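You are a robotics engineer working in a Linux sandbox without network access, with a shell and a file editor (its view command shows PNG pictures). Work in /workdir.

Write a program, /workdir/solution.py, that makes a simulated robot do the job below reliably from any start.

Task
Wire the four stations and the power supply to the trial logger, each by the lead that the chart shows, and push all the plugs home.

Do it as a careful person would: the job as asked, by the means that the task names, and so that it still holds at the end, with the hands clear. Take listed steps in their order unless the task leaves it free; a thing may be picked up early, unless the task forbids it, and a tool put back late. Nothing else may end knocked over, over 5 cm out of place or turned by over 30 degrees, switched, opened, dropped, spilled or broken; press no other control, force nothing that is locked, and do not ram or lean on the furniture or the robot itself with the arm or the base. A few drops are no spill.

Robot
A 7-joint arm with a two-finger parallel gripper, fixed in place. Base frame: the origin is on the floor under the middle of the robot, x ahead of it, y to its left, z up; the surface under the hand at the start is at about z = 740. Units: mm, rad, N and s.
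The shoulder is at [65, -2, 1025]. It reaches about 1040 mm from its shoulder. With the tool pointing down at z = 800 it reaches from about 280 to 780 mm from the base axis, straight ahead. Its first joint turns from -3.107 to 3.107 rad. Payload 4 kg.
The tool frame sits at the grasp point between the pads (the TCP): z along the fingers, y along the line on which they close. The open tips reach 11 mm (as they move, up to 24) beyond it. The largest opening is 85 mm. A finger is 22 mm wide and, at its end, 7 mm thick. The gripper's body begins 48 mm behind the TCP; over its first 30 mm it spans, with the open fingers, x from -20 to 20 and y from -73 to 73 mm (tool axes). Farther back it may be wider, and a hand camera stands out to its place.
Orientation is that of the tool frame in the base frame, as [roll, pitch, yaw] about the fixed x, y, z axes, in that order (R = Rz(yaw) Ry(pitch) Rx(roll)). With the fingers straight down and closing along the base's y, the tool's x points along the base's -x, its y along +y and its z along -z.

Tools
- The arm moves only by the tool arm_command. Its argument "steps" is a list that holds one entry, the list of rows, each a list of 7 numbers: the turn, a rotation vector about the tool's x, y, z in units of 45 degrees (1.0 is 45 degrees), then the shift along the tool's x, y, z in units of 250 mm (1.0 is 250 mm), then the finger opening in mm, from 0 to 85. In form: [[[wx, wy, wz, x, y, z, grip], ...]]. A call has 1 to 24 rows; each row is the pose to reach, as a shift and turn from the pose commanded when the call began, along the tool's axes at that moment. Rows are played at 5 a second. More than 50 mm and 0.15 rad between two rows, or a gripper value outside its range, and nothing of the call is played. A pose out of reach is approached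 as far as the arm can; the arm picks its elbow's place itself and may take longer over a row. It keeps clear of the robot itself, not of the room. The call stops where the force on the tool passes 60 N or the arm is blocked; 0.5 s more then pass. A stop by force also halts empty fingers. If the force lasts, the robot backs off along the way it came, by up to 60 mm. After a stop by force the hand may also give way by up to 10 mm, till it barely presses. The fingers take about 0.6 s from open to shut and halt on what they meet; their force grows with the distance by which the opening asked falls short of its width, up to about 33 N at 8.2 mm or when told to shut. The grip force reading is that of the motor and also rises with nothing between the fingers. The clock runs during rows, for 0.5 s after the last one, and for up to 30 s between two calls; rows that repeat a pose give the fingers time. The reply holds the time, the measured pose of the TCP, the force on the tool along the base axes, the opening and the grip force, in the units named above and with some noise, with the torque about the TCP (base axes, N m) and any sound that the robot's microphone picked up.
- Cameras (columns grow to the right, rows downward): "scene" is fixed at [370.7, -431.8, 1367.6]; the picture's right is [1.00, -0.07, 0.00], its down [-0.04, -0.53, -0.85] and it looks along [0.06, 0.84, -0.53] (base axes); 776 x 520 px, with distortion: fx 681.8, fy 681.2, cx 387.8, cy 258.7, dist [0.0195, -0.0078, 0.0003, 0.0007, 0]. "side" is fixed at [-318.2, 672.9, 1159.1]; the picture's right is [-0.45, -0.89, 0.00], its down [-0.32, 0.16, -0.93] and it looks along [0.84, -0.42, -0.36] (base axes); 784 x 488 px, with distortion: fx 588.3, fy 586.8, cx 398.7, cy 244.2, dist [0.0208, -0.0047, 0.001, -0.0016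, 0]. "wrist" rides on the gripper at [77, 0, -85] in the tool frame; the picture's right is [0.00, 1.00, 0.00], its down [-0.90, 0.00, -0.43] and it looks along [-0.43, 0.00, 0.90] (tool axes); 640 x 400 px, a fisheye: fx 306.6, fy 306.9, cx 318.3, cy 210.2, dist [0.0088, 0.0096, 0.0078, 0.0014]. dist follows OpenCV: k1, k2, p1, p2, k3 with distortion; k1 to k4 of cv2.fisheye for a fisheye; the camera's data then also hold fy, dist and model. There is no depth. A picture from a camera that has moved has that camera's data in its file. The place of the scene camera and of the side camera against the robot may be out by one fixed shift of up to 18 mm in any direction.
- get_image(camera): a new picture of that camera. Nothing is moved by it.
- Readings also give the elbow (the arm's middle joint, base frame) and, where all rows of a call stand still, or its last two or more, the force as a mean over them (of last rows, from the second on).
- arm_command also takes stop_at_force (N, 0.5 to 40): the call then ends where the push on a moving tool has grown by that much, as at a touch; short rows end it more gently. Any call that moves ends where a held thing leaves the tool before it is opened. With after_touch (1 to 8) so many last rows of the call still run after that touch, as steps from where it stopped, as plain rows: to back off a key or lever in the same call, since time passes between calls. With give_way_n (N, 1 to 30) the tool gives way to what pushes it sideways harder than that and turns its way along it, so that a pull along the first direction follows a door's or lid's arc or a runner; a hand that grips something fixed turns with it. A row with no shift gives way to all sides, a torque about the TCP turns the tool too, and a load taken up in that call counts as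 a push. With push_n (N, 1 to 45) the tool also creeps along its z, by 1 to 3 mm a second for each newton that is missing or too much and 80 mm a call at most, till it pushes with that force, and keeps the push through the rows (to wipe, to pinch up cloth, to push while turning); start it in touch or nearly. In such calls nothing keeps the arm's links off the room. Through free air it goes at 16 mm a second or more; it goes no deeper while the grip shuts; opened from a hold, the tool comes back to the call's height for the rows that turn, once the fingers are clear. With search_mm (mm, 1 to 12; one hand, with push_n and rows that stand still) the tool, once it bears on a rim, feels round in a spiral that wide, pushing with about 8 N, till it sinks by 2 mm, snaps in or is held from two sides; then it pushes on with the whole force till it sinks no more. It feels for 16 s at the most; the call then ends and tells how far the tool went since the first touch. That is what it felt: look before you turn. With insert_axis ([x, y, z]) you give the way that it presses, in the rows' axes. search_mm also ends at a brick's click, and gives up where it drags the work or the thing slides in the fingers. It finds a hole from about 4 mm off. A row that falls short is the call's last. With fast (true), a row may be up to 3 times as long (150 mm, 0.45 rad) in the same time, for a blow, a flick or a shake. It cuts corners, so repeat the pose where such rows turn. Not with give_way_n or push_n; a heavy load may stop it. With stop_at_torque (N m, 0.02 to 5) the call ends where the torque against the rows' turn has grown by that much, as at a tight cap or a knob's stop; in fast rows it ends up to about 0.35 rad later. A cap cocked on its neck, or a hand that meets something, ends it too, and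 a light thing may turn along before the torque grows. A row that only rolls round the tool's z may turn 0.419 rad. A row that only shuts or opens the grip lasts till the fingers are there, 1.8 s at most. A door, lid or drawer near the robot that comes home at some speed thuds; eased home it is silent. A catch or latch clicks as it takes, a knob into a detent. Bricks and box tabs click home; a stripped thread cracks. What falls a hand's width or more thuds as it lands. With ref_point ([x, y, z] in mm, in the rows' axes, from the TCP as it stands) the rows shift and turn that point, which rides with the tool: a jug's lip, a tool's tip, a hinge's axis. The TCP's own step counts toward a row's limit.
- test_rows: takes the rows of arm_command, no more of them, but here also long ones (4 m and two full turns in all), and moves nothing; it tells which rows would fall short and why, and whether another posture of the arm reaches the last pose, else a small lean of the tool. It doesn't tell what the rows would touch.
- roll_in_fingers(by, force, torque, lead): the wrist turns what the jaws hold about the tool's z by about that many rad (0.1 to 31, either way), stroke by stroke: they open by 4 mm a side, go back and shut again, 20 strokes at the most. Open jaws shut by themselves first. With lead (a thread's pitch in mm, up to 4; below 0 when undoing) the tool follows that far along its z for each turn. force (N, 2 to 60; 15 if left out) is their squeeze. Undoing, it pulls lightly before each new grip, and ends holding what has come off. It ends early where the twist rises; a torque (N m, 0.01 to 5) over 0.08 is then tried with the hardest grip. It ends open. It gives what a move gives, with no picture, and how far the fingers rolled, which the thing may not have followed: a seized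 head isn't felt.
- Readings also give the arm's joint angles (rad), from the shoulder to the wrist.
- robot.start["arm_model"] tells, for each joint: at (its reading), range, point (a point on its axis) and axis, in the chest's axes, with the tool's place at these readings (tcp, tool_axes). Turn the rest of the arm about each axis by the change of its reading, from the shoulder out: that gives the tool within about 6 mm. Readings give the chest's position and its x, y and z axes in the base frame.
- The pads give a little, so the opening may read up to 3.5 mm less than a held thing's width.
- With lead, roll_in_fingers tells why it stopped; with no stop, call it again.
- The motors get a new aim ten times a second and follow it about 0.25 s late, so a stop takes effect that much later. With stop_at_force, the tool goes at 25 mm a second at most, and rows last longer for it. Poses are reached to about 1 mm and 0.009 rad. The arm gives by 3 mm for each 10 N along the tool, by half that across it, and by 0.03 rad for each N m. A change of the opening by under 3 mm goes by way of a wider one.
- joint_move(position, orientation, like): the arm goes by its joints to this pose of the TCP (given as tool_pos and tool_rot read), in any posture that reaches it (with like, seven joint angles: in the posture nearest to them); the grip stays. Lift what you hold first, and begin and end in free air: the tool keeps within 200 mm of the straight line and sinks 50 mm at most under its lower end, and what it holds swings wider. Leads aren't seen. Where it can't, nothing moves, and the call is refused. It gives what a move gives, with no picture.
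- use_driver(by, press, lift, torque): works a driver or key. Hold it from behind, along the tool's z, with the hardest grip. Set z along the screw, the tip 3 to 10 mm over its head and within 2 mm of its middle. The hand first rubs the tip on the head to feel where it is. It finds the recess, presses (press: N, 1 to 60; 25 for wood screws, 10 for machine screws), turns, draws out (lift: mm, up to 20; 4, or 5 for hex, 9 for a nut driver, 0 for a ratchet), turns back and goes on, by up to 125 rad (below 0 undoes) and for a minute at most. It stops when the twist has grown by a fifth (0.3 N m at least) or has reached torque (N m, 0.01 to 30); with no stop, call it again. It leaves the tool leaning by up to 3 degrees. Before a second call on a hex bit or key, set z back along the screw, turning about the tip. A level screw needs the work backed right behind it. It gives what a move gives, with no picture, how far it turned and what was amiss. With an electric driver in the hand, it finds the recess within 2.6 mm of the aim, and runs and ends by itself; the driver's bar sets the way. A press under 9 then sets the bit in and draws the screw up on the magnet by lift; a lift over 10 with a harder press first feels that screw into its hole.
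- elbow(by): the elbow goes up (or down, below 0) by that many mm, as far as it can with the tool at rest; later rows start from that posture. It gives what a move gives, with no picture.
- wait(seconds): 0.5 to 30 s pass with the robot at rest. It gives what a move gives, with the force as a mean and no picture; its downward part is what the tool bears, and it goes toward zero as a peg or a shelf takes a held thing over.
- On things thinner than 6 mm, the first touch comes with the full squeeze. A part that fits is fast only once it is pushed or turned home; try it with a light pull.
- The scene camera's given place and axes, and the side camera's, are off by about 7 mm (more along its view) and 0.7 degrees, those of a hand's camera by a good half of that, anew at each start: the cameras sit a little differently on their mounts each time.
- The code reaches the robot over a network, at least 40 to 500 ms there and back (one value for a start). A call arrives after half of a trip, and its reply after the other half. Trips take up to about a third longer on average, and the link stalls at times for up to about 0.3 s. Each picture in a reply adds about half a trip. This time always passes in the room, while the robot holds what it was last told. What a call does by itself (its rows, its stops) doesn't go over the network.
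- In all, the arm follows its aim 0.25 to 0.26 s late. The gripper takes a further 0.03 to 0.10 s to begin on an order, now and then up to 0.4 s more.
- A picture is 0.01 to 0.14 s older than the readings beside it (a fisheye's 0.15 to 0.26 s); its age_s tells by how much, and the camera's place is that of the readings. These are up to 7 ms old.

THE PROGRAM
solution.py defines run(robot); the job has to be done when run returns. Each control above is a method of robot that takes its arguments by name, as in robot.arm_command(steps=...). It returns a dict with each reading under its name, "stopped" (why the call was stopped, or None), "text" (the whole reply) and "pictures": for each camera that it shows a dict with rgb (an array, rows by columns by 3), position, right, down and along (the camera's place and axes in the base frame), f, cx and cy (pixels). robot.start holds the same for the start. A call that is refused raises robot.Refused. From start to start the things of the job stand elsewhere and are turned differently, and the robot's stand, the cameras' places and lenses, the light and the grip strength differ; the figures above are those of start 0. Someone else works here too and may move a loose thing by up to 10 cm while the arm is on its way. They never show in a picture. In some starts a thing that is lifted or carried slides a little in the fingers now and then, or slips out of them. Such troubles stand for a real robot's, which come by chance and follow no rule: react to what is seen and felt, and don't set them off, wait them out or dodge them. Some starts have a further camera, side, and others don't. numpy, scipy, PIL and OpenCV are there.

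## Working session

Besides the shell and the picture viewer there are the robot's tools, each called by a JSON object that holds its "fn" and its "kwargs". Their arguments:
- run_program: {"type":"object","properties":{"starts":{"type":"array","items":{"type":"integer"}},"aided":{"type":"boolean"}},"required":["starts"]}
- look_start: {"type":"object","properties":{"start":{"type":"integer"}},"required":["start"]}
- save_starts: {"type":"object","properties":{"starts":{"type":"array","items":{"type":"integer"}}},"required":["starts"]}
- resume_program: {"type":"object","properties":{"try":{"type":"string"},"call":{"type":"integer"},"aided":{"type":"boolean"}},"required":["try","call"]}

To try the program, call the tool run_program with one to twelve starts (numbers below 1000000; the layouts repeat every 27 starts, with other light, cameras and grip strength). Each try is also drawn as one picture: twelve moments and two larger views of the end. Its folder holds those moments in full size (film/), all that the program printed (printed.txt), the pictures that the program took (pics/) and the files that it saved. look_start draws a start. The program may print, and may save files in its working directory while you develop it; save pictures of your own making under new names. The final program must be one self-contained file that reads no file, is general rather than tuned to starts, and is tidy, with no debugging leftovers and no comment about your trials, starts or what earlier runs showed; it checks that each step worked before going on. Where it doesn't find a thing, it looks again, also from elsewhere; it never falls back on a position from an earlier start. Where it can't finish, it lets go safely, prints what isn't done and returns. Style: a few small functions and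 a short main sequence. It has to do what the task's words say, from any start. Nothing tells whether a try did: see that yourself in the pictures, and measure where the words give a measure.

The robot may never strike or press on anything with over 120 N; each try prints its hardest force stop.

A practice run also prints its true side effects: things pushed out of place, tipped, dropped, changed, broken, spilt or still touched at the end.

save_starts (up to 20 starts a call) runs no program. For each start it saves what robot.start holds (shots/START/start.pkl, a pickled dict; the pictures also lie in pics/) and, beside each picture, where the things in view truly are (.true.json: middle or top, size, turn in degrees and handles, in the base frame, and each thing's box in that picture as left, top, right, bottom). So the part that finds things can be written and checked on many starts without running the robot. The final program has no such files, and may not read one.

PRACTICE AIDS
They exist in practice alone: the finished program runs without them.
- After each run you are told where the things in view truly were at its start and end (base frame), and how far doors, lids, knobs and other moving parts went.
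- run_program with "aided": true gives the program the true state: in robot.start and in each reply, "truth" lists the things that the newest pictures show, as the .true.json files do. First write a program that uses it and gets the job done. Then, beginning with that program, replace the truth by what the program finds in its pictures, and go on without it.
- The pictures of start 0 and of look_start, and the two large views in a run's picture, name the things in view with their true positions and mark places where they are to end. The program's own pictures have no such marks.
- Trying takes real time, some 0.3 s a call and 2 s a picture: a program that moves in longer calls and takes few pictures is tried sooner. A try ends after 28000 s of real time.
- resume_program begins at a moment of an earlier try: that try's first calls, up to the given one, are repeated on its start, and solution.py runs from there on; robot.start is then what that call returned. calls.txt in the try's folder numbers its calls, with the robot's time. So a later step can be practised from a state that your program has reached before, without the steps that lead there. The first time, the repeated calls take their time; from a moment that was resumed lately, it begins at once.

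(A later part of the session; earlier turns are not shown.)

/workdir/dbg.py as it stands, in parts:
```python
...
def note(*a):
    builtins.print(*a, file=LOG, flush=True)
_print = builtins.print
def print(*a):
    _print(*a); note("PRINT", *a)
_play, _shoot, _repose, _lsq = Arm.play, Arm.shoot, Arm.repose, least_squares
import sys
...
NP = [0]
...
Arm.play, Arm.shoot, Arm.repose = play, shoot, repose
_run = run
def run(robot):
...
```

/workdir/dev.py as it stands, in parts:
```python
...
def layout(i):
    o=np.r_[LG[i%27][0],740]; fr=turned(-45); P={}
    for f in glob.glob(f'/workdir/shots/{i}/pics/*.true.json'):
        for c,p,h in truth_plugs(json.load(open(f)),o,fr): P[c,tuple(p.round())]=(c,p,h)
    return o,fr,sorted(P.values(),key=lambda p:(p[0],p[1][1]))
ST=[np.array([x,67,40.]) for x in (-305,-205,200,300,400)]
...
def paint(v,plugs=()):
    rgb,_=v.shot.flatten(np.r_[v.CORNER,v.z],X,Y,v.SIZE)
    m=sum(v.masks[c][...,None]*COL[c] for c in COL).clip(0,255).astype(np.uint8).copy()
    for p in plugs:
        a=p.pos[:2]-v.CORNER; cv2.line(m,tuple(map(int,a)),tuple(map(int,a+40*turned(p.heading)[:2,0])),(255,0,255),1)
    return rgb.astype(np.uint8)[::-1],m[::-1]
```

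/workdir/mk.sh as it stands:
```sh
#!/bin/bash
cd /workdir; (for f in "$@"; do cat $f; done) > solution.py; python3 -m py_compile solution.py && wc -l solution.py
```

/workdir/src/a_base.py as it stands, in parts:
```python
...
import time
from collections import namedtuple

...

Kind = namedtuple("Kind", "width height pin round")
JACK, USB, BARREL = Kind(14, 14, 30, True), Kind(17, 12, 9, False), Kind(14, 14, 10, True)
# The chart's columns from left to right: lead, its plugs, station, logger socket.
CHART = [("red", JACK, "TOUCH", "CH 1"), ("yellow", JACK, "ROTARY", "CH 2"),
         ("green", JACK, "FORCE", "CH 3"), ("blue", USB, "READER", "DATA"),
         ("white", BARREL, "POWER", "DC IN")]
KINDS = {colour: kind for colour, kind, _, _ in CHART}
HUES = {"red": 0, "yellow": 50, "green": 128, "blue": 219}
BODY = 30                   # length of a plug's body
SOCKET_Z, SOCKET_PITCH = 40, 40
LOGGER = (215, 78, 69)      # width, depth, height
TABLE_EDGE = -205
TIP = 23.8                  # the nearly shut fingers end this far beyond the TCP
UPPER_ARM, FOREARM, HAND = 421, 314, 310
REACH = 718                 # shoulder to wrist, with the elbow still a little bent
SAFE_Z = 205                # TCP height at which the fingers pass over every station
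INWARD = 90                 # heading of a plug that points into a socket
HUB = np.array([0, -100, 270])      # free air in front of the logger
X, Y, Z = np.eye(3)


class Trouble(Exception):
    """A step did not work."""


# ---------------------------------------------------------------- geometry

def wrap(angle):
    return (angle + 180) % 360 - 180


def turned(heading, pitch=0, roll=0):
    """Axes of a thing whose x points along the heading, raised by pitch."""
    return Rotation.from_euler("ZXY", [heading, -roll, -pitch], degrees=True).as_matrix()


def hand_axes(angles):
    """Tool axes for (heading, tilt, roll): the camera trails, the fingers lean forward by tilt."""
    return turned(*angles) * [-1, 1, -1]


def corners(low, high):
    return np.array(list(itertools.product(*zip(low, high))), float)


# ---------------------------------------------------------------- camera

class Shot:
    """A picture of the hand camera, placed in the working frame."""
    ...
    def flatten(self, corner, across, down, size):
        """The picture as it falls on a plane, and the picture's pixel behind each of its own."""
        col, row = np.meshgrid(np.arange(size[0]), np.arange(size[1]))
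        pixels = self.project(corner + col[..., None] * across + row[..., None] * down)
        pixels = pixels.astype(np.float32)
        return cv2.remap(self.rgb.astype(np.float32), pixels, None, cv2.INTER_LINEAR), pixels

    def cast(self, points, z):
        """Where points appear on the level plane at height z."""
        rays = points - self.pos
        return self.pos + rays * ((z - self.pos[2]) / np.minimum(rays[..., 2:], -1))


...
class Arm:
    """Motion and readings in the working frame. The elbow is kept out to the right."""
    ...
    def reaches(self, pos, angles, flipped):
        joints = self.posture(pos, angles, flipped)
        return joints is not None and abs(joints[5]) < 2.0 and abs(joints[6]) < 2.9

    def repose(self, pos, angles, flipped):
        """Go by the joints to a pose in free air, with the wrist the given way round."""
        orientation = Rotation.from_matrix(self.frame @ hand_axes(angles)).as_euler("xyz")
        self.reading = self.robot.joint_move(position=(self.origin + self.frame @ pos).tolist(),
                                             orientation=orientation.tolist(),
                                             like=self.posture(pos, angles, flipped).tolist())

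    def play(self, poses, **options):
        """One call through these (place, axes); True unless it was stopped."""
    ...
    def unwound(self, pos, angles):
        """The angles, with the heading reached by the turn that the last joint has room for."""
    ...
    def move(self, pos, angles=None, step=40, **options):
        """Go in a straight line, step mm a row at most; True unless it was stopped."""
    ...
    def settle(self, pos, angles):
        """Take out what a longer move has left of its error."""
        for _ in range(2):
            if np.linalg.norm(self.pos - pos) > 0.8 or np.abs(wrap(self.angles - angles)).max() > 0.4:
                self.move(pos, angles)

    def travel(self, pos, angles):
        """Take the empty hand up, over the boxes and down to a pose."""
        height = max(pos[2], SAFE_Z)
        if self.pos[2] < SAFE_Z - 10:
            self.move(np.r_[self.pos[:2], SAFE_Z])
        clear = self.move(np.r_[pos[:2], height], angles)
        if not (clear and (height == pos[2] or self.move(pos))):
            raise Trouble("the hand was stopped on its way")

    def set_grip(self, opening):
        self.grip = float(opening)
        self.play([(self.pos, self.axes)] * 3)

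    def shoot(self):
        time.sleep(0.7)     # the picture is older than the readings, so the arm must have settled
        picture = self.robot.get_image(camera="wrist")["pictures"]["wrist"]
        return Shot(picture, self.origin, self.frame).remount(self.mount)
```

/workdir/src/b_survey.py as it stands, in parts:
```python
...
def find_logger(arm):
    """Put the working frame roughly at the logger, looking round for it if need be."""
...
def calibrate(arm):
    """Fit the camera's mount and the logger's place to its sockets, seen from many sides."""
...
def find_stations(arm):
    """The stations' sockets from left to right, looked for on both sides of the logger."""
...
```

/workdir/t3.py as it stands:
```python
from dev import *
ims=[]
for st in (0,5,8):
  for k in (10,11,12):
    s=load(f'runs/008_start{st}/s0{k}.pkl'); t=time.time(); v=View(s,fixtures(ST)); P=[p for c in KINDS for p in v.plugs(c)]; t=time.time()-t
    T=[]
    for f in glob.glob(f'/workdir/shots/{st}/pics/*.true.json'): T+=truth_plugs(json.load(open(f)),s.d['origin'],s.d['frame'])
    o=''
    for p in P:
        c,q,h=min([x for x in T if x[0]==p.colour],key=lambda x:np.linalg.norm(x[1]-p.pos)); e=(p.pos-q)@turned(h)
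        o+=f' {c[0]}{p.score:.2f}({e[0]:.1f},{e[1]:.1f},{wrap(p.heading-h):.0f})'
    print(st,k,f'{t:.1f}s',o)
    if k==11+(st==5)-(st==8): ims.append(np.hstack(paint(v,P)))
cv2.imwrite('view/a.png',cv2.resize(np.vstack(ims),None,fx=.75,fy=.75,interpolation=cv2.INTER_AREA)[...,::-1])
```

View /workdir/view/a.png

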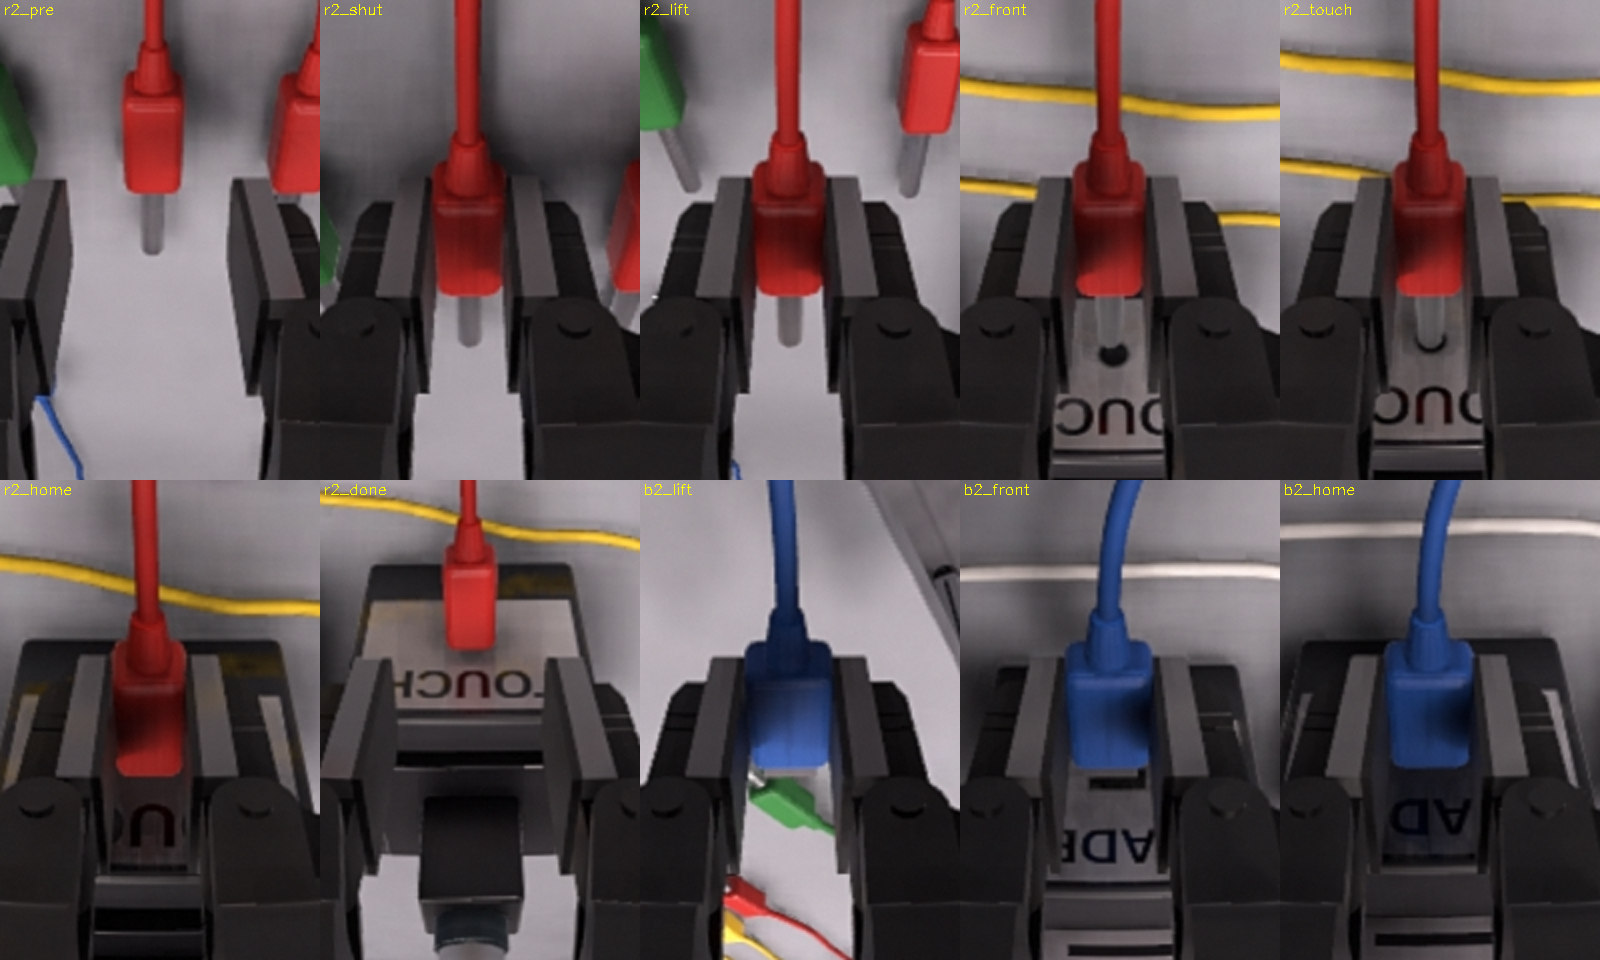

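```bash
cd /workdir; cat > src/c_vision.py <<'E'
# ---------------------------------------------------------------- leads

class View:
    """A picture flattened onto the level plane at height z and sorted into the leads' colours."""

    def __init__(self, shot, boxes, z):
        self.shot, self.z = shot, z
        rgb, pixels = shot.flatten(np.r_[MAP_CORNER, z], X, Y, MAP_SIZE)
        hidden = np.uint8((np.abs(pixels - [320, 200]) > [305, 197]).any(2))
        for box in boxes:
            outline = shot.cast(corners(*box), z)[:, :2] - MAP_CORNER
            cv2.fillConvexPoly(hidden, cv2.convexHull(np.int32(outline.clip(-9999, 9999))), 1)
        self.seen = cv2.dilate(hidden, np.ones((5, 5))) == 0
        bare = self.seen & (np.linalg.norm(pixels - [320, 100], axis=2) < 170)
        bare[:TABLE_EDGE + 15 - MAP_CORNER[1]] = False
        rgb /= np.median(rgb[bare], axis=0)
        hue, saturation, value = cv2.split(cv2.cvtColor(rgb, cv2.COLOR_RGB2HSV))
        grey, plain = rgb.mean(2), self.seen & (saturation < 0.2)
        level = np.ones_like(grey)      # the table's own brightness, place by place
        for low, high, size in ((0.55, 1.8, 71), (0.8, 1.12, 41), (0.85, 1.08, 31)):
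            table = np.float32(plain & (grey > low * level) & (grey < high * level))
            level = (cv2.blur(grey * table, (size, size)) + 0.02 * level) / (cv2.blur(table, (size, size)) + 0.02)
        self.masks = {"white": np.clip((grey / level - 1.06) / 0.1, 0, 1) * plain}
        for colour, own_hue in HUES.items():
            vivid = saturation * (self.seen & (value > 0.25 * level) & (np.abs(wrap(hue - own_hue)) < 24))
            peak = np.maximum(cv2.dilate(vivid, np.ones((13, 13))), 0.42)
            self.masks[colour] = np.clip((vivid / peak - 0.5) / 0.3, 0, 1)

    def match(self, colour, x, y, heading):
        """How well a plug at this place covers its colour, and no more than that: 1 at best."""
        points, weights = outline_weights(KINDS[colour])
        return read(self.masks[colour], points @ turned(heading)[:2, :2].T + [x, y]) @ weights

    def fit(self, colour, pos):
        """The best-matching plug near a place."""
        starts = [np.r_[pos[:2] + shift * way(heading)[:2], heading]
                  for heading in range(0, 360, 15) for shift in (-7, 0, 7)]
        start = max(starts, key=lambda s: self.match(colour, *s))
        fits = [minimize(lambda s: -self.match(colour, *s), s, method="Nelder-Mead", options={
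            "initial_simplex": s + np.vstack([np.zeros(3), np.diag([3, 3, 8])]), "xatol": 0.1})
                for s in (start, start + [0, 0, 180])]
        best = min(fits, key=lambda f: f.fun)
        return Plug(colour, np.r_[best.x[:2], KINDS[colour].height / 2], wrap(best.x[2]), -best.fun)

    def plugs(self, colour):
        """Everything of this colour that looks like a plug."""
        blobs, found = cv2.GaussianBlur(self.masks[colour], (0, 0), 4), []
        for _ in range(10):
            _, strength, _, at = cv2.minMaxLoc(blobs)
            if strength < 0.58:
                break
            cv2.circle(blobs, at, 14, 0, -1)
            found.append(self.fit(colour, MAP_CORNER + at))
        return [plug for plug in found if plug.score > 0.5]

    def trace(self, plug):
        """Points 6 mm apart along the cable that leaves a plug."""
        heading, turns = plug.heading + 180, np.arange(-30, 31, 5)
        path = [np.r_[plug.pos[:2], self.z] + 25 * way(heading)]
        while len(path) < 50:
            rays = way(heading + turns)[:, None] * np.arange(3, 18, 2)[:, None]
            support = read(self.masks[plug.colour], path[-1] + rays).mean(1) - 0.003 * np.abs(turns)
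            if support.max() < 0.25:
                break
            heading += np.average(turns, weights=np.maximum(support - 0.8 * support.max(), 0))
            path.append(path[-1] + 6 * way(heading))
        return self.shot.cast(np.array(path), CABLE / 2)


def read(image, points, order=1):
    """The values of a map of the table at these places."""
    col, row = np.moveaxis(points[..., :2] - MAP_CORNER, -1, 0)
    return map_coordinates(image, [row, col], order=order, mode="nearest")


@functools.cache
def outline_weights(kind):
    """Points in and round a plug seen from above, and what its colour counts at each."""
    points = grid((-35.5, -11.5), (19.5, 11.5), 1)
    along, across = points[:, 0], np.abs(points[:, 1])
    beyond = np.maximum(np.abs(along) - BODY / 2, across - kind.width / 2)
    tail = (along < -BODY / 2) & (across < np.interp(along, [-26, -24, -15], [2, 3, 4.5]))
    inside = (beyond < 0) | tail
    around = ~inside & (beyond < 4.5) & ((along < 0) | (across > 3) | (kind is JACK))
    used = inside | around
    return points[used], (inside / inside.sum() - around / around.sum())[used]


def distinct(plugs):
    """The best match of each group that lies on one spot, the best first."""
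    kept = []
    for plug in sorted(plugs, key=lambda p: -p.score):
        if all(np.linalg.norm(plug.pos - other.pos) > 13 for other in kept):
            kept.append(plug)
    return kept


E
cat > src/d_bench.py <<'E'
# ---------------------------------------------------------------- what is known of the bench

class Bench:
    """The sockets, what sits in them, the loose plugs, and the height of all that on the table."""

    def __init__(self, logger_places, station_places):
        self.sockets = [Socket(name, colour, tuple(place))
                        for (colour, _, *names), *places in zip(CHART, station_places, logger_places)
                        for name, place in zip(names, places)]
        self.boxes = [[(-LOGGER[0] / 2, 0, 0), (LOGGER[0] / 2, *LOGGER[1:])]]
        for x, y, _ in station_places:
            self.boxes += [[(x - half, y + front, 0), (x + half, y + 76, top)] for half, front, top in STATION]
        self.boxes += [[(-330, CHART_FOOT + 0.4 * z, 0), (330, 450, z + 20)] for z in range(0, 260, 20)]
        self.filled, self.loose, self.failures = set(), [], Counter()
        self.cables = {colour: np.zeros(MAP_SIZE[::-1], bool) for colour in KINDS}
        self.chart_heights()

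    def free(self, colour=None):
        return [s for s in self.sockets if s not in self.filled and colour in (None, s.colour)]

    def note_cables(self, view):
        rows, cols = np.indices(view.seen.shape)
        col, row = view.shot.pos[:2] - MAP_CORNER
        near = view.seen & (np.hypot(cols - col, rows - row) < 280)
        for colour, mask in view.masks.items():
            self.cables[colour][near] = mask[near] > 0.6

    def chart_heights(self, without=None):
        """Draw the height map anew, leaving out one loose plug."""
        heights = np.float32(CABLE * np.any(list(self.cables.values()), axis=0))
        if without is not None:
            stamp(heights, without.pos, without.heading, (-30, -13), (BODY / 2 + KINDS[without.colour].pin, 13), 0)
        for plug in self.loose:
            kind = KINDS[plug.colour]
            if plug is not without:
                stamp(heights, plug.pos, plug.heading, (-26, -5), (BODY / 2 + kind.pin, 5), 11)
                stamp(heights, plug.pos, plug.heading, (-16, -kind.width / 2 - 1), (16, kind.width / 2 + 1), 15)
        for socket in self.filled:
            stamp(heights, socket.pos, INWARD, (-55, -10), (0, 10), SOCKET_Z + 9)
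        for low, high in sorted(self.boxes, key=lambda box: box[1][2]):
            stamp(heights, np.zeros(2), 0, np.subtract(low[:2], 2), np.add(high[:2], 2), high[2] + 3)
        self.heights = heights

    def clear(self, points):
        return bool((points[..., 2] > read(self.heights, points, order=0)).all())

    def fits(self, pos, angles, opening):
        """Whether the hand has room at this pose."""
        return self.clear(pos + hand_points(opening) @ hand_axes(angles).T)


def stamp(image, pos, heading, low, high, value):
    """Fill a rectangle, given along and across a heading from pos, in a map of the table."""
    outline = corners(low, high)[[0, 1, 3, 2]] @ turned(heading)[:2, :2].T + pos[:2] - MAP_CORNER
    cv2.fillConvexPoly(image, np.int32(outline.round()), float(value))


@functools.cache
def hand_points(opening):
    """Points all over the hand, in the tool frame."""
    parts = [grid(low, high, 11) for low, high in HAND_BLOCKS]
    for z in np.r_[TIP, 21, 18:-86:-5]:
        thickness, half = (np.interp(z, FINGER[:, 0], FINGER[:, i]) for i in (1, 2))
        finger = grid((-half, opening / 2, z), (half, opening / 2 + thickness, z), 4 if z > 5 else 12)
        parts += [finger, finger * [1, -1, 1]]
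    return np.vstack(parts)


# ---------------------------------------------------------------- planning

def wrists(arm):
    return arm.flipped, not arm.flipped


def grips(bench, point, heading, width, tilts, rolls, shifts, lifts):
    """The grips with room for the hand on a thing that lies at point, the best first."""
    opening = width + 9
    tips = corners((-11, -opening / 2 - 7, TIP), (11, opening / 2 + 7, TIP))
    choices = sorted((abs(tilt - 15) / 40 + abs(roll) / 30 + abs(shift + 2) / 20 + lift / 15, tilt, roll, shift, lift)
                     for tilt, roll, shift, lift in itertools.product(tilts, rolls, shifts, lifts))
    for cost, tilt, roll, shift, lift in choices:
        angles = np.array([heading, tilt, roll], float)
        axes = hand_axes(angles)
        depth = TIP + (0.8 + lift - point[2] - (tips @ axes[2]).min()) / axes[2, 2]
        pos = point + shift * way(heading) + (depth - TIP) * axes[:, 2]
        if depth > -0.2 * width and bench.fits(pos, angles, opening):
            yield Grip(pos, angles, width, (point - pos) @ axes, cost)


def body_grips(bench, plug, reverse=False):
    kind = KINDS[plug.colour]
    others = np.any([mask for colour, mask in bench.cables.items() if colour != plug.colour], axis=0)

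    def uncovered(shift):
        patch = grid((shift - 11, -3, 0), (min(shift + 11, 11), 3, 0), 1) @ turned(plug.heading).T
        return read(others, plug.pos + patch, order=0).mean() < 0.06

    sign = -1 if reverse else 1
    return grips(bench, plug.pos, plug.heading + 180 * reverse, kind.width, tilts=(15, 8, 22, 29, 2),
                 rolls=(0, 7, -7, 13, -13, 19, -19), shifts=[sign * s for s in (-2, -8) if uncovered(s)],
                 lifts=(0, CABLE))


def seat_pose(arm, bench, grip, socket, flipped):
    """The hand's pose when the plug in this grip is home in the socket; None if there is none."""
    for roll in (0, 10, 18, 25, 32, -10, -18) if KINDS[socket.colour].round else (0,):
        angles = np.array([INWARD, grip.angles[1], roll])
        pos = socket.pos - (BODY / 2 + 0.8) * Y - hand_axes(angles) @ grip.offset
        if arm.reaches(pos, angles, flipped) and bench.fits(pos, angles, grip.width + 9):
            return pos, angles
    return None


def plan_transfer(arm, bench, plug, socket):
    """(grip, wrist, seat pose) for taking a plug straight to a socket; None if that can't be done."""
    for grip in body_grips(bench, plug):
        for flipped in wrists(arm):
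            seat = arm.reaches(grip.pos, grip.angles, flipped) and seat_pose(arm, bench, grip, socket, flipped)
            if seat:
                return grip, flipped, seat
    return None


def choose(arm, bench):
    """The loose plug and the socket to deal with next."""
    options = []
    for plug in bench.loose:
        bench.chart_heights(without=plug)
        others = [p for p in bench.loose if p is not plug]
        for socket in bench.free(plug.colour):
            plan = plan_transfer(arm, bench, plug, socket)
            cost = plan[0].cost if plan else 1.6
            cost += 2 * ORDER.index(plug.colour) + 1.5 * bench.failures[plug.colour]
            cost += 3 * len(bench.free(plug.colour)) + 0.2 * (abs(socket.pos[0]) < LOGGER[0] / 2)
            cost += 3 * sum(abs(p.pos[0] - socket.pos[0]) < 45 and -85 < p.pos[1] - socket.pos[1] < 0 for p in others)
            for twin in (p for p in others if p.colour == plug.colour):
                on_the_left = (plug.pos - twin.pos) @ way(plug.heading + 90) > 0
                cost += 0.4 * (on_the_left != (socket == min(bench.free(plug.colour), key=lambda s: s.pos[0])))
            options.append((cost, plug, socket))
    return min(options, key=lambda option: option[0])[1:]


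def awkwardness(arm, bench, colour, pos, heading):
    """How badly a plug would lie here for being wired; infinite if it could not be."""
    grip = next(grips(bench, pos + 0.0, heading, KINDS[colour].width + 10, (15,), (0,), (-2,), (CABLE + 0.5,)), None)
    anchored = all(np.linalg.norm(s.pos - pos) < SLACK for s in bench.filled if s.colour == colour)
    if grip is None or not anchored or not TABLE_EDGE + 45 < pos[1] < LOGGER[1] / 2 \
            or not any(arm.reaches(grip.pos, grip.angles, flipped) for flipped in wrists(arm)):
        return np.inf
    under = read(bench.heights, pos + grid((-28, -22, 0), (22, 22, 0), 3) @ turned(heading).T, order=0)
    pin = read(bench.heights, pos + np.outer(np.arange(15, 50, 3), way(heading)), order=0)
    return 250 * np.minimum(under, 20).mean() + 20 * pin.max()


def plan_put_down(arm, bench, plug, grip, flipped, headings):
    """The hand's pose for laying the held plug down on the nearest free spot; None if there is none."""
    options = []
    for heading in headings:
        angles = np.array([grip.angles[0] + heading - plug.heading, grip.angles[1], 0])
        for spot in grid((-380, TABLE_EDGE + 50, plug.pos[2]), (380, 10, plug.pos[2]), 20):
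            options.append((np.linalg.norm(spot - plug.pos) + 1.5 * abs(wrap(heading - plug.heading)), spot, heading, angles))
    best = (np.inf, None)
    for cost, spot, heading, angles in sorted(options, key=lambda option: option[0]):
        pos = spot - hand_axes(angles) @ grip.offset
        if cost < best[0] and arm.reaches(pos, angles, flipped) and bench.fits(pos + CABLE * Z, angles, grip.width + 9):
            cost += awkwardness(arm, bench, plug.colour, spot, heading)
            best = min(best, (cost, (pos, angles)), key=lambda option: option[0])
    return best[1]


def plan_drag(arm, bench, plug, cable):
    """(grip, wrist, shift) for pulling a plug into the open by its cable; None if that can't be done."""
    for k in range(3 + 2 * bench.failures[plug.colour], len(cable) - 2):
        along = cable[k - 2] - cable[k + 2]
        heading = np.degrees(np.arctan2(along[1], along[0]))
        pinches = [(grip, flipped) for turn in (0, 180)
                   for grip in grips(bench, cable[k], heading + turn, CABLE + 3, (2,), (0,), (0,), (0,))
                   for flipped in wrists(arm) if arm.reaches(grip.pos, grip.angles, flipped)]
        if not pinches or cable[k][1] < TABLE_EDGE + 10:
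            continue
        (grip, flipped), options = pinches[0], []
        for direction in range(0, 360, 20):
            pos, length = plug.pos, np.linalg.norm((cable[k] - plug.pos)[:2])
            for distance in range(10, 240, 10):
                shift = distance * way(direction)
                if cable[k][1] + shift[1] < TABLE_EDGE + 30 or not arm.reaches(grip.pos + shift, grip.angles, flipped) \
                        or not bench.fits(grip.pos + shift + 16 * Z, grip.angles, grip.width + 9):
                    break
                taut = (pos - cable[k] - shift) * [1, 1, 0]
                if np.linalg.norm(taut) < length - 5:
                    break
                pos = pos - taut * (1 - length / np.linalg.norm(taut))
                trailing = np.degrees(np.arctan2(taut[1], taut[0]))
                options.append((distance + awkwardness(arm, bench, plug.colour, pos, trailing), direction, distance))
        if options and np.isfinite(min(options)[0]):
            _, direction, distance = min(options)
            return grip, flipped, distance * way(direction)
    return None


E
cat > src/e_work.py <<'E'
# ---------------------------------------------------------------- looking and handling

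def go(arm, bench, pos, angles, lowest, load=np.zeros((0, 3))):
    """Go up to the lowest free height and across to above pos; load are held points in the tool frame."""
    points = np.vstack([hand_points(5 * round(arm.gap / 5 + 0.5)), load])
    turn, shares = arm.unwound(pos, angles) - arm.angles, np.linspace(0, 1, 40)
    for height in np.arange(lowest, lowest + 250, 10):
        start, end = (np.r_[p[:2], max(p[2], height)] for p in (arm.pos, pos))
        if all(bench.clear(start + s * (end - start) + points @ hand_axes(arm.angles + s * turn).T - 6 * Z)
               for s in shares):
            break
    if not ((start[2] < arm.pos[2] + 2 or arm.move(start)) and arm.move(end, angles)):
        raise Trouble("the hand was stopped on its way")


def travel(arm, bench, pos, angles, flipped, opening):
    """Take the empty hand to above a pose, with the wrist the given way round."""
    if arm.pos[2] < OVER_CABLES - 5:
        arm.move(np.r_[arm.pos[:2], OVER_CABLES])
    if flipped != arm.flipped:
        go(arm, bench, HUB, (INWARD, 15, 0), OVER_CABLES)
        arm.repose(HUB, (INWARD, 15, 0), flipped)
    arm.grip = float(opening)
    go(arm, bench, pos, angles, OVER_CABLES)


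def look(arm, bench, place, z=7):
    """A view from straight above a place, or from as near to that as the arm gets."""
    angles = (INWARD, 0, 0)
    for share in np.arange(0, 1, 0.05):
        pos = np.array([place[0], place[1] + 65, LOOK_Z]) * [1 - share, 1, 1] - [0, 100 * share, 0]
        sides = [flipped for flipped in wrists(arm) if arm.reaches(pos, angles, flipped)]
        if sides and bench.fits(pos - 10 * Z, angles, 85):
            break
    travel(arm, bench, pos, angles, sides[0], 85)
    return View(arm.shoot(), bench.boxes, z)


def is_seated(bench, view, plug):
    """Whether what looks like a loose plug is one that sits in a socket, above the table."""
    return abs(wrap(plug.heading - INWARD)) < 25 and any(
        np.linalg.norm(view.shot.cast(s.pos - BODY / 2 * Y, plug.pos[2]) - plug.pos) < 18
        for s in bench.filled if s.colour == plug.colour)


def find_loose(arm, bench):
    """Look for the loose plugs, in front of the boxes first and farther off while some are missing."""
    found, bench.loose = [], []
    first = sorted([(-170, -145), (170, -145)], key=lambda place: abs(place[0] - arm.pos[0]))
    for count, place in enumerate(first + [(-100, 110), (0, -190), (-340, -60), (340, -60), (110, 110)]):
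        view = look(arm, bench, place)
        bench.note_cables(view)
        found += [plug for colour in KINDS if bench.free(colour) for plug in view.plugs(colour)
                  if not is_seated(bench, view, plug) and plug.pos[1] < max(LOGGER[1], 1.8 * place[1])]
        bench.loose = [plug for colour in KINDS
                       for plug in distinct([p for p in found if p.colour == colour])[:len(bench.free(colour))]]
        if count and len(bench.loose) == len(bench.free()):
            break


def inspect(arm, bench, plug):
    """Look at a plug from straight above; gives its exact place and the course of its cable."""
    view = look(arm, bench, plug.pos)
    bench.note_cables(view)
    seen = [p for p in view.plugs(plug.colour) if not is_seated(bench, view, p)]
    exact = min(seen, key=lambda p: np.linalg.norm(p.pos - plug.pos), default=None)
    if exact is None or np.linalg.norm(exact.pos - plug.pos) > 20:
        raise Trouble(f"the {plug.colour} plug is not where it was seen")
    bench.loose = [exact if p is plug else p for p in bench.loose]
    bench.chart_heights(without=exact)
    return exact, view.trace(exact)


def pick(arm, bench, grip, flipped):
    """Lower the fingers gently round a thing and shut them on it."""
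    travel(arm, bench, grip.pos, grip.angles, flipped, grip.width + 9)
    above = grip.pos + 16 * Z
    if not arm.move(above, grip.angles, step=20, stop_at_force=6):
        raise Trouble("the hand met something above the lead")
    arm.settle(above, grip.angles)
    arm.move(grip.pos, grip.angles, step=4, stop_at_force=4)
    if np.linalg.norm(arm.pos - grip.pos) > 3:
        raise Trouble("the fingers did not get down beside the lead")
    arm.set_grip(0)
    return grip._replace(offset=(grip.offset + (grip.pos - arm.pos) @ arm.axes) * [1, 0, 1])


def check_hold(arm, plug):
    if abs(arm.gap - KINDS[plug.colour].width) > 1.6:
        raise Trouble(f"the {plug.colour} plug is not rightly in the fingers (gap {arm.gap} mm)")


def carry(arm, bench, plug, grip, pos, angles):
    """Take the held plug, low, to above a pose of the hand."""
    body = grid((-25, -8, -7), (BODY / 2 + KINDS[plug.colour].pin, 8, -7), 8)
    load = body @ turned(plug.heading - grip.angles[0]).T @ hand_axes((0, grip.angles[1], 0)) + grip.offset
    go(arm, bench, pos, angles, max(pos[2], grip.pos[2]) + 22, load)
    check_hold(arm, plug)


def let_go(arm):
    """Open a little, so as to leave the neighbours alone, and lift the hand off."""
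    arm.set_grip(min(arm.gap + 9, 85) if arm.grip == 0 else arm.grip)
    arm.move(np.r_[arm.pos[:2], max(arm.pos[2] + 20, OVER_CABLES)], step=20)


def put_down(arm, bench, plug, grip, pose):
    carry(arm, bench, plug, grip, *pose)
    arm.move(*pose, step=10, stop_at_force=3)
    let_go(arm)


def push_home(arm, kind, pos, angles):
    """Feel the held plug into the socket ahead and push it home; True if it is then fast."""
    arm.heard = ""
    on_rim = not arm.move(pos - (kind.pin - 5) * Y, angles, step=3, stop_at_force=3)
    search = {"search_mm": 6} if on_rim else {}
    arm.play([(arm.pos, arm.axes)] * 3, push_n=PUSH, insert_axis=(Y @ arm.axes).tolist(), **search)
    if "snap" not in arm.heard and arm.pos[1] > pos[1] - kind.pin + 3:
        arm.move(arm.pos + (pos[1] + 10 - arm.pos[1]) * Y, step=3, stop_at_force=PUSH)
    if "snap" in arm.heard:
        return True
    arm.move(arm.pos - 2 * Y)
    return not arm.move(arm.pos - (kind.pin + 12) * Y, step=3, stop_at_force=5)


def transfer(arm, bench, plug, socket, grip, flipped):
    """Take a plug to its socket; if it won't go in, lay it down to be taken afresh."""
    kind = KINDS[plug.colour]
    grip = pick(arm, bench, grip, flipped)
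    check_hold(arm, plug)
    angles = seat_pose(arm, bench, grip, socket, flipped)
    angles = np.array([INWARD, grip.angles[1], 0]) if angles is None else angles[1]
    pos = socket.pos - (BODY / 2 + 0.8) * Y - hand_axes(angles) @ grip.offset
    front = pos - (kind.pin + 14) * Y
    carry(arm, bench, plug, grip, front, angles)
    if arm.move(front, angles, step=10, stop_at_force=8):
        arm.settle(front, angles)
        check_hold(arm, plug)
        if push_home(arm, kind, pos, angles):
            bench.filled.add(socket)
            return let_go(arm)
    held = plug._replace(pos=np.r_[arm.pos[:2], plug.pos[2]], heading=INWARD)
    grip = grip._replace(pos=arm.pos, angles=angles)
    pose = plan_put_down(arm, bench, held, grip, flipped, (INWARD, INWARD - 35, INWARD + 35))
    if pose:
        put_down(arm, bench, held, grip, pose)
    raise Trouble(f"the {plug.colour} plug did not go into {socket.name}")


def bring_out(arm, bench, plug, cable):
    """Move a plug that can't be wired from where it lies: by its body, or else by its cable."""
    turn = np.clip(wrap(INWARD - plug.heading), -40, 40)
    for reverse in (False, True) if bench.failures[plug.colour] % 4 < 3 else ():
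        for grip, flipped in itertools.product(itertools.islice(body_grips(bench, plug, reverse), 3), wrists(arm)):
            pose = arm.reaches(grip.pos, grip.angles, flipped) \
                and plan_put_down(arm, bench, plug, grip, flipped, (plug.heading + turn,))
            if pose:
                pick(arm, bench, grip, flipped)
                check_hold(arm, plug)
                return put_down(arm, bench, plug, grip, pose)
    plan = plan_drag(arm, bench, plug, cable)
    if plan is None:
        raise Trouble(f"there is no room to take hold of the {plug.colour} lead")
    grip, flipped, shift = plan
    pick(arm, bench, grip, flipped)
    if not 1 < arm.gap < CABLE + 2:
        raise Trouble(f"the {plug.colour} cable is not rightly in the fingers (gap {arm.gap} mm)")
    arm.move(grip.pos + 18 * Z)
    arm.move(grip.pos + 18 * Z + shift, step=10, stop_at_force=6)
    arm.move(arm.pos - 12 * Z, step=6, stop_at_force=3)
    let_go(arm)


def wire_next(arm, bench):
    plug, socket = choose(arm, bench)
    try:
        plug, cable = inspect(arm, bench, plug)
        plan = bench.failures[plug.colour] % 4 < 2 and plan_transfer(arm, bench, plug, socket)
        if plan:
            transfer(arm, bench, plug, socket, *plan[:2])
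            print(f"{plug.colour} plug is home in {socket.name}")
        else:
            bring_out(arm, bench, plug, cable)
            print(f"{plug.colour} plug brought into the open")
        bench.failures[plug.colour] = 0
    except Trouble as trouble:
        print(f"will try again: {trouble}")
        bench.failures[plug.colour] += 1
        let_go(arm)


def run(robot):
    arm = Arm(robot)
    find_logger(arm)
    bench = Bench(calibrate(arm), find_stations(arm))
    for _ in range(22):
        if not bench.free():
            break
        find_loose(arm, bench)
        if not bench.loose:
            break
        wire_next(arm, bench)
    for x in (-255, 0, 300):
        look(arm, bench, (x, -20))
    print("left:", [s.name for s in bench.free()])
E
python3 - <<'E'
s=open('/workdir/src/a_base.py').read()
s=s.replace('from collections import namedtuple','from collections import Counter, namedtuple')
a=s.index('Kind = '); b=s.index('class Trouble')
s=s[:a]+'''Kind = namedtuple("Kind", "width height pin round")
Plug = namedtuple("Plug", "colour pos heading score")
Socket = namedtuple("Socket", "name colour pos")
Grip = namedtuple("Grip", "pos angles width offset cost")   # offset: the thing in the tool frame

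JACK, USB, BARREL = Kind(14, 14, 30, True), Kind(17, 12, 9, False), Kind(14, 14, 10, True)
# The chart's columns from left to right: lead, its plugs, station, logger socket.
CHART = [("red", JACK, "TOUCH", "CH 1"), ("yellow", JACK, "ROTARY", "CH 2"),
         ("green", JACK, "FORCE", "CH 3"), ("blue", USB, "READER", "DATA"),
         ("white", BARREL, "POWER", "DC IN")]
KINDS = {colour: kind for colour, kind, _, _ in CHART}
HUES = {"red": 0, "yellow": 50, "green": 128, "blue": 219}
ORDER = ["white", "blue", "green", "red", "yellow"]     # keeps wired cables off the loose plugs
BODY, CABLE, SLACK = 30, 4, 430     # a plug body's length, a cable's thickness and easy span
PUSH = 20                           # N, twice what a socket's detent needs
SOCKET_Z, SOCKET_PITCH = 40, 40
LOGGER = (215, 78, 69)              # width, depth, height
STATION = [(34, 0, 70), (28, 8, 112), (12, 24, 152)]    # tiers: half width, set back, height
TABLE_EDGE, CHART_FOOT = -205, 220
MAP_CORNER, MAP_SIZE = np.array([-580, -260]), (1160, 600)

TIP = 23.8                          # the nearly shut fingers end this far beyond the TCP
# A finger and its links along the tool's z: z, thickness, half width.
FINGER = np.array([(-85, 52, 14), (-72, 52, 14), (-50, 42, 14), (-30, 33, 14), (-22, 31, 14),
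                   (-3, 22, 13), (18, 14, 12), (TIP, 7, 11)])
HAND_BLOCKS = [((-20, -20, -30), (20, 20, -15)), ((-20, -30, -100), (20, 30, -45)),
               ((30, -13, -119), (99, 13, -84)), ((-53, -15, -122), (-32, 15, -85)),
               ((-40, -40, -125), (40, 40, -100)), ((-48, -48, -165), (80, 48, -140))]
UPPER_ARM, FOREARM, HAND = 421, 314, 310
REACH = 718                         # shoulder to wrist, with the elbow still a little bent
OVER_CABLES, LOOK_Z = 105, 185      # TCP heights for passing over cables and for pictures
HUB = np.array([0, -100, 270])      # free air in front of the logger
INWARD = 90                         # heading of a plug that points into a socket
X, Y, Z = np.eye(3)


'''+s[b:]
s=s.replace('''def hand_axes(''','''def way(heading):
    angle = np.radians(heading)
    return np.stack([np.cos(angle), np.sin(angle), 0 * angle], -1)


def hand_axes(''')
s=s.replace('''

# ---------------------------------------------------------------- camera''','''

def grid(low, high, spacing):
    """Points that fill a box, at most spacing apart."""
    lines = [np.linspace(a, b, int(np.ceil((b - a) / spacing)) + 1) for a, b in zip(low, high)]
    return np.array(list(itertools.product(*lines)))


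# ---------------------------------------------------------------- camera''')
a=s.index('    def travel('); b=s.index('    def set_grip')
s=s[:a]+s[b:]
open('/workdir/src/a_base.py','w').write(s)
s=open('/workdir/dev.py').read()
s=s.replace('np.r_[v.CORNER,v.z],X,Y,v.SIZE','np.r_[MAP_CORNER,v.z],X,Y,MAP_SIZE').replace('v.CORNER','MAP_CORNER')
s+='''
def bench0(): return Bench(list(np.outer(np.arange(-2,3)*40,X)+40*Z),ST)
def fake_arm(o,fr,flipped=True):
    class R: start=pickle.load(open('/workdir/shots/0/start.pkl','rb'))
    a=Arm(R); a.origin,a.frame=o,fr; a.reading=dict(a.reading); a.reading['joint angles']=[0,0,0,0,0,-1 if flipped else 1,0]; return a
'''
open('/workdir/dev.py','w').write(s)
s=open('/workdir/t3.py').read()
s=s.replace('View(s,fixtures(ST))','View(s,bench0().boxes,7)').replace('for p in v.plugs(c)]','for p in distinct(v.plugs(c))]')
open('/workdir/t3.py','w').write(s)
E
python3 t3.py
cat > t4.py <<'E'
from dev import *
for i in range(27):
    o,fr,P=layout(i); o=o-fr@(6*Y); arm=fake_arm(o,fr); b=bench0(); t=time.time()
    b.loose=[Plug(c,np.r_[p[0],p[1]+6,KINDS[c].height/2],h,1) for c,p,h in P]; s=''
    while b.loose:
        p,k=choose(arm,b); b.chart_heights(without=p); plan=plan_transfer(arm,b,p,k)
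        if plan:
            g,f,(sp,sa)=plan; arm.reading['joint angles'][5]=-1 if f else 1
            s+=f" {p.colour[0]}{k.name[:1] if abs(k.pos[0])>100 else 'l'}{'' if f else '~'}"+(f"[{g.angles[1]:.0f},{g.angles[2]:.0f}]" if g.cost else '')+(f"r{sa[2]:.0f}" if sa[2] else '')
        else: s+=f" **{p.colour[0]}{k.name[:1]}({p.pos[0]:.0f},{p.pos[1]:.0f},{p.heading:.0f}){int(any(body_grips(b,p)))}{int(any(body_grips(b,p,True)))}"
        b.filled.add(k); b.loose=[q for q in b.loose if q is not p]
    print(i,f'{time.time()-t:.0f}s',s)
E
timeout 550 python3 t4.py
```

```text
0 10 1.3s  r0.86(0.1,1.2,1) r0.80(0.5,1.4,2) y0.62(-1.3,0.7,2) y0.58(-1.2,0.2,3) g0.84(0.3,1.1,0) b0.87(-0.1,-0.5,0) w0.87(-2.9,0.1,-0) w0.82(-104.4,-158.7,160) w0.82(-3.7,-0.1,1)
0 11 1.2s  r0.88(-1.9,1.4,1) r0.84(-1.3,1.2,1) y0.72(-1.5,0.7,1) y0.66(-1.7,0.2,0) g0.89(-1.8,1.4,0) w0.88(-1.5,-0.9,-1) w0.86(-2.4,-2.1,-2) w0.70(-80.8,-168.2,155)
0 12 1.1s  r0.86(-2.8,1.6,0) r0.82(-2.3,1.6,-0) r0.66(552.6,394.1,-127) y0.75(-2.7,1.0,0) y0.68(-11.8,1.0,3) y0.52(-154.3,1.4,179) g0.85(-2.6,1.7,0) g0.85(-2.4,1.8,-0) b0.64(2.2,-2.6,3) w0.88(0.3,-2.1,-3) w0.86(-0.1,-3.3,-3)
5 10 0.9s  r0.85(0.6,1.3,1) r0.79(0.3,1.7,2) r0.75(588.6,435.5,-84) y0.67(-1.5,1.2,2) y0.60(-0.8,1.8,3) g0.83(0.1,0.8,1) b0.86(-0.8,-1.4,1) w0.86(-1.3,-2.8,-3) w0.82(-1.2,-2.4,-4)
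5 11 1.1s  r0.88(-1.3,0.9,1) r0.82(-1.7,1.2,1) y0.75(-2.1,0.6,0) y0.63(-1.5,1.0,0) g0.88(-1.6,0.3,-0) b0.59(-0.7,-2.1,-2) w0.92(1.2,-1.5,-1) w0.90(1.6,-1.5,-2)
5 12 1.2s  r0.86(-2.2,0.8,1) r0.81(-3.0,1.4,0) y0.77(-3.3,0.5,-1) y0.67(-15.1,1.2,1) g0.85(-3.1,-0.1,-1) g0.84(-2.9,-0.1,-1) w0.92(4.3,-0.7,0) w0.92(4.5,-0.7,-1)
8 10 1.1s  r0.87(1.3,0.4,2) r0.81(0.3,0.3,2) y0.70(-1.2,0.6,0) y0.68(-0.9,1.6,2) g0.84(1.5,0.7,0) b0.88(0.9,-0.8,-1) b0.87(0.2,-0.1,0) w0.90(-1.7,-0.6,-0) w0.86(-1.9,-0.7,-1) w0.79(-13.4,-251.7,-19)
8 11 1.3s  r0.88(-0.8,1.4,2) r0.81(-1.8,1.3,2) y0.70(-1.5,0.9,-1) y0.69(-1.7,1.7,-0) g0.85(-0.4,1.1,0) b0.88(0.1,-0.8,-1) w0.92(-0.2,-1.7,-1) w0.88(-0.2,-2.0,-2) w0.76(-19.7,-249.4,-17)
8 12 1.3s  r0.84(-1.8,1.3,2) r0.78(-2.7,1.4,0) y0.74(-2.5,1.1,-1) y0.72(-2.7,1.9,-1) g0.85(-1.7,1.8,0) g0.85(-1.2,1.4,0) b0.83(1.1,-0.8,-1) w0.89(2.7,-3.0,-2) w0.85(2.7,-3.3,-3) w0.78(-19.1,-249.9,-20) w0.54(-93.5,-213.0,157)
0 1s  wl[15,7] wP[8,13] bR[15,-13] bl gl~ gF~ rT~[15,-7] rl~[15,-19] yl~ **yR(-189,35,-10)11
1 2s  wP[15,-7] wl bR[15,-13] bl gF[15,-13] gl~ rT~[15,-13] rl~[15,-19] yl~[15,-7] **yR(-199,40,-10)01
2 1s  wP[15,7]r10 wl[15,19] bR[15,-13] bl gF[15,-7] rT[15,-7] rl[15,-19] gl yl[22,0] yR[15,-13]
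3 2s  wP[15,-7] wl bR[15,-13] bl gF~[15,-7]r10 gl~ rT~[2,-13]r18 **rC(-75,-8,-68)00 yl~ **yR(-203,48,16)00
4 1s  wP wl bR[15,-7] bl gF gl~ rT~[15,0] rl~ yl~[15,-7] yR~[22,-7]
5 2s  wPr10 wl bR[15,-7] bl gl gF~r10 rT~[15,-7] rl~[15,-13] yl~[15,-7] yR~[15,-19]
6 1s  wP[15,-7]r10 wl bR[15,-13] bl gF~[15,-7]r18 rl~[15,-7] rT~[15,-19] gl~ yl~ yR~[15,-7]
7 1s  wP[15,13]r18 wl[15,19] bR[15,-13] bl gF[15,-7] gl rT rl[15,-19] yl[8,0] yR[2,0]r18
8 1s  wP wl[15,13] bR[15,-13] bl gF~ gl~ rT~[22,0] rl~[8,-13] yl~[15,-7] yR~[15,-13]
9 1s  wl wP[15,13]r10 bl[15,13] bR gl gF~r18 rT~ **rC(-57,-27,-9)01 yl~ yR~[15,-19]
10 1s  wl[15,7] wP[15,7]r10 bR[15,-13] bl gF gl rT[15,-7] rl[15,-19] yl[15,-7] yR[15,-13]
11 2s  wP[15,-7] wl bR[8,-19] bl gF~[15,-7] rT~[8,-7] gl~ **rC(-41,-11,-10)00 yl~[15,-7] **yR(-214,43,10)00
12 1s  wP wl[22,13] bR[15,-13] bl gF~ rl~[15,-7] gl~ **rT(-16,-30,-8)00 yl~ yR~[15,-13]
13 1s  wP[15,-7]r10 wl bR[15,-13] bl gF[15,-7] gl rT[15,-7] rl[8,-13] yl yR~[8,-13]
14 1s  wP[15,-13] wl bR[15,-7] bl gF~[15,-7] gl~ rT~[22,-13] rl~ yl~[15,-7] yR~[22,-7]
15 1s  wP wl[15,13] bR[15,-7] bl gF~ gl~ rT~[15,-7] rl~[15,-7] yl~[15,-7] yR~[8,-13]
16 2s  wP[15,7] **wD(97,-31,-146)01 bR[15,-7] bl gF[15,-7] gl~ rT~[15,-7] **rC(-91,-27,-3)01 yl~[8,0] **yR(-185,40,-10)01
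17 1s  wP[15,13]r10 wl[22,7] bR[15,-13] bl gF~[8,0]r18 gl~ rT~[15,-7] rl~[15,-19] yl~[15,-7] **yR(-206,56,0)00
18 1s  wl **wP(5,-19,178)00 bR[15,-13] bl gl~ gF~ rT~ rl~ yl~[22,0] **yR(-206,47,6)00
19 1s  wP wl bR[22,-7] bl gF~[15,-7] rT~[15,7] rl~ gl~ yR~ **yC(-38,-23,20)00
20 1s  wP[15,0]r10 wl bR[15,-13] bl gF~r10 gl~ rT~[22,7] rl~ yl~ yR~[15,-13]
21 2s  wl[15,7] wP[15,7] bR[15,-7] bl gl~[15,19] gF~r10 rT~[15,-7] rl~[15,-13] yR~[15,0] yl~[2,0]
22 2s  wP[15,7] **wD(80,-23,-176)00 bR[15,-13] bl gF~[15,-7] gl~ rT~[15,-7] rl~[22,-13] yl~ yR~[15,-19]
23 2s  wP[15,7] wl[15,7] bR[22,-7] bl gF~ gl~ rT~[8,0] rl~[8,-19] yl~[15,-7] **yR(-168,39,-4)01
24 1s  wP wl bR[15,-13] bl gF gl rT rl[15,-13] yl[22,0] **yR(-201,43,5)00
25 1s  wl[15,7] wP[22,0] bR[22,-7] bl gF~[15,-7] gl~ rT~[15,7] rl~ yl~[15,-7] **yR(-183,44,-5)00
26 1s  wP[15,7]r10 wl[15,19] bR[15,-13] bl gF[15,-7] gl rl rT[8,0] yl yR[8,-19]
```

```bash
cd /workdir; python3 - <<'E'
import re
s=open('src/d_bench.py').read()
s=s.replace('width + 9','width + PLAY').replace('CABLE + 3, (2,)','CABLE + 5, (2,)')
s=s.replace('(-16, -kind.width / 2 - 1), (16, kind.width / 2 + 1), 15)','(-15, 1.5 - kind.width / 2), (15, kind.width / 2 - 1.5), kind.height)')
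s=s.replace('(-26, -5), (BODY / 2 + kind.pin, 5), 11)','(-26, -4), (BODY / 2 + kind.pin, 4), 11)')
open('src/d_bench.py','w').write(s)
s=open('src/e_work.py').read()
s=s.replace('grip.width + 9','grip.width + PLAY').replace('arm.gap + 9','arm.gap + PLAY')
open('src/e_work.py','w').write(s)
s=open('src/a_base.py').read()
s=s.replace('UPPER_ARM, FOREARM, HAND =','PLAY = 7                            # how much wider than a thing the fingers open for it\nUPPER_ARM, FOREARM, HAND =')
open('src/a_base.py','w').write(s)
s=open('dbg.py').read()
s=s.replace('_run = run','''_inspect, _choose, _pick = inspect, choose, pick
def truth_err(arm, p):
    T = arm.robot.truth; T = T["things"] if isinstance(T, dict) else T; out = []
    for t in T or []:
        if t["name"] == p.colour + " plug":
            h = t["yaw"] + 90; c = (np.array(t["centre"]) - (t["size"][2] / 2 - 25) * way(h) - arm.origin) @ arm.frame
            h += 45; out.append((np.linalg.norm(c - p.pos), (p.pos - c) @ turned(h), round(wrap(p.heading - h)), t["tilt"]))
    return min(out, key=lambda o: o[0])[1:] if out else ""
def inspect(arm, bench, plug):
    p, c = _inspect(arm, bench, plug); note("INSPECT", p.colour, p.pos, round(p.heading), round(p.score, 2), "cable", len(c), "err", truth_err(arm, p))
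    pickle.dump(dict(plug=tuple(p), loose=[tuple(q) for q in bench.loose], filled=[tuple(q) for q in bench.filled], cable=c, failures=dict(bench.failures), flipped=arm.flipped,
                     cables={k: np.packbits(v) for k, v in bench.cables.items()}), open(f"b{NP[0]:03d}.pkl", "wb"))
    return p, c
def choose(arm, bench):
    p, s = _choose(arm, bench); note("LOOSE", " ".join(f"{q.colour[0]}({q.pos[0]:.0f},{q.pos[1]:.0f},{q.heading:.0f},{q.score:.2f})" for q in bench.loose), "->", p.colour, s.name); return p, s
def pick(arm, bench, grip, flipped):
    note("GRIP", grip.pos, grip.angles, grip.offset, flipped); return _pick(arm, bench, grip, flipped)
_run = run''')
s=s.replace('''    _print(*a); note("PRINT", *a)''','''    note("PRINT", *a)
    if "is home" not in str(a[0]): _print(*a)''')
open('dbg.py','w').write(s)
E
timeout 550 python3 t4.py | head -8; ./mk.sh src/*.py dbg.py
```

```text
0 2s  wl wP[8,13] bR bl gF~ gl~ rT~ rl~[15,-19] yl~ yR~[8,-19]
1 2s  wP wl bR bl gF~ gl~ rT~[22,0] rl~[15,-19] yl~[8,0] **yR(-199,40,-10)01
2 1s  wPr10 wl[15,19] bR bl gF rT rl[15,-19] gl yl yR[15,-13]
3 2s  wP wl bR bl gF~r10 gl~ rT~[2,-13]r18 **rC(-75,-8,-68)00 yl~ **yR(-203,48,16)00
4 1s  wP wl bR bl gF gl~ rT~ rl~ yl~ yR~[22,-7]
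5 1s  wPr10 wl bR[15,-7] bl gF~r10 gl~ rT~ rl~[15,-13] yl~ yR~[15,-19]
6 1s  wPr10 wl bR bl gF rl rT[15,-19] gl yl yR[15,-7]
7 1s  wPr18 wl[22,13] bR[15,-7] bl gF gl rT rl[15,-13] yl[2,0] yR[2,0]r18
934 solution.py
```

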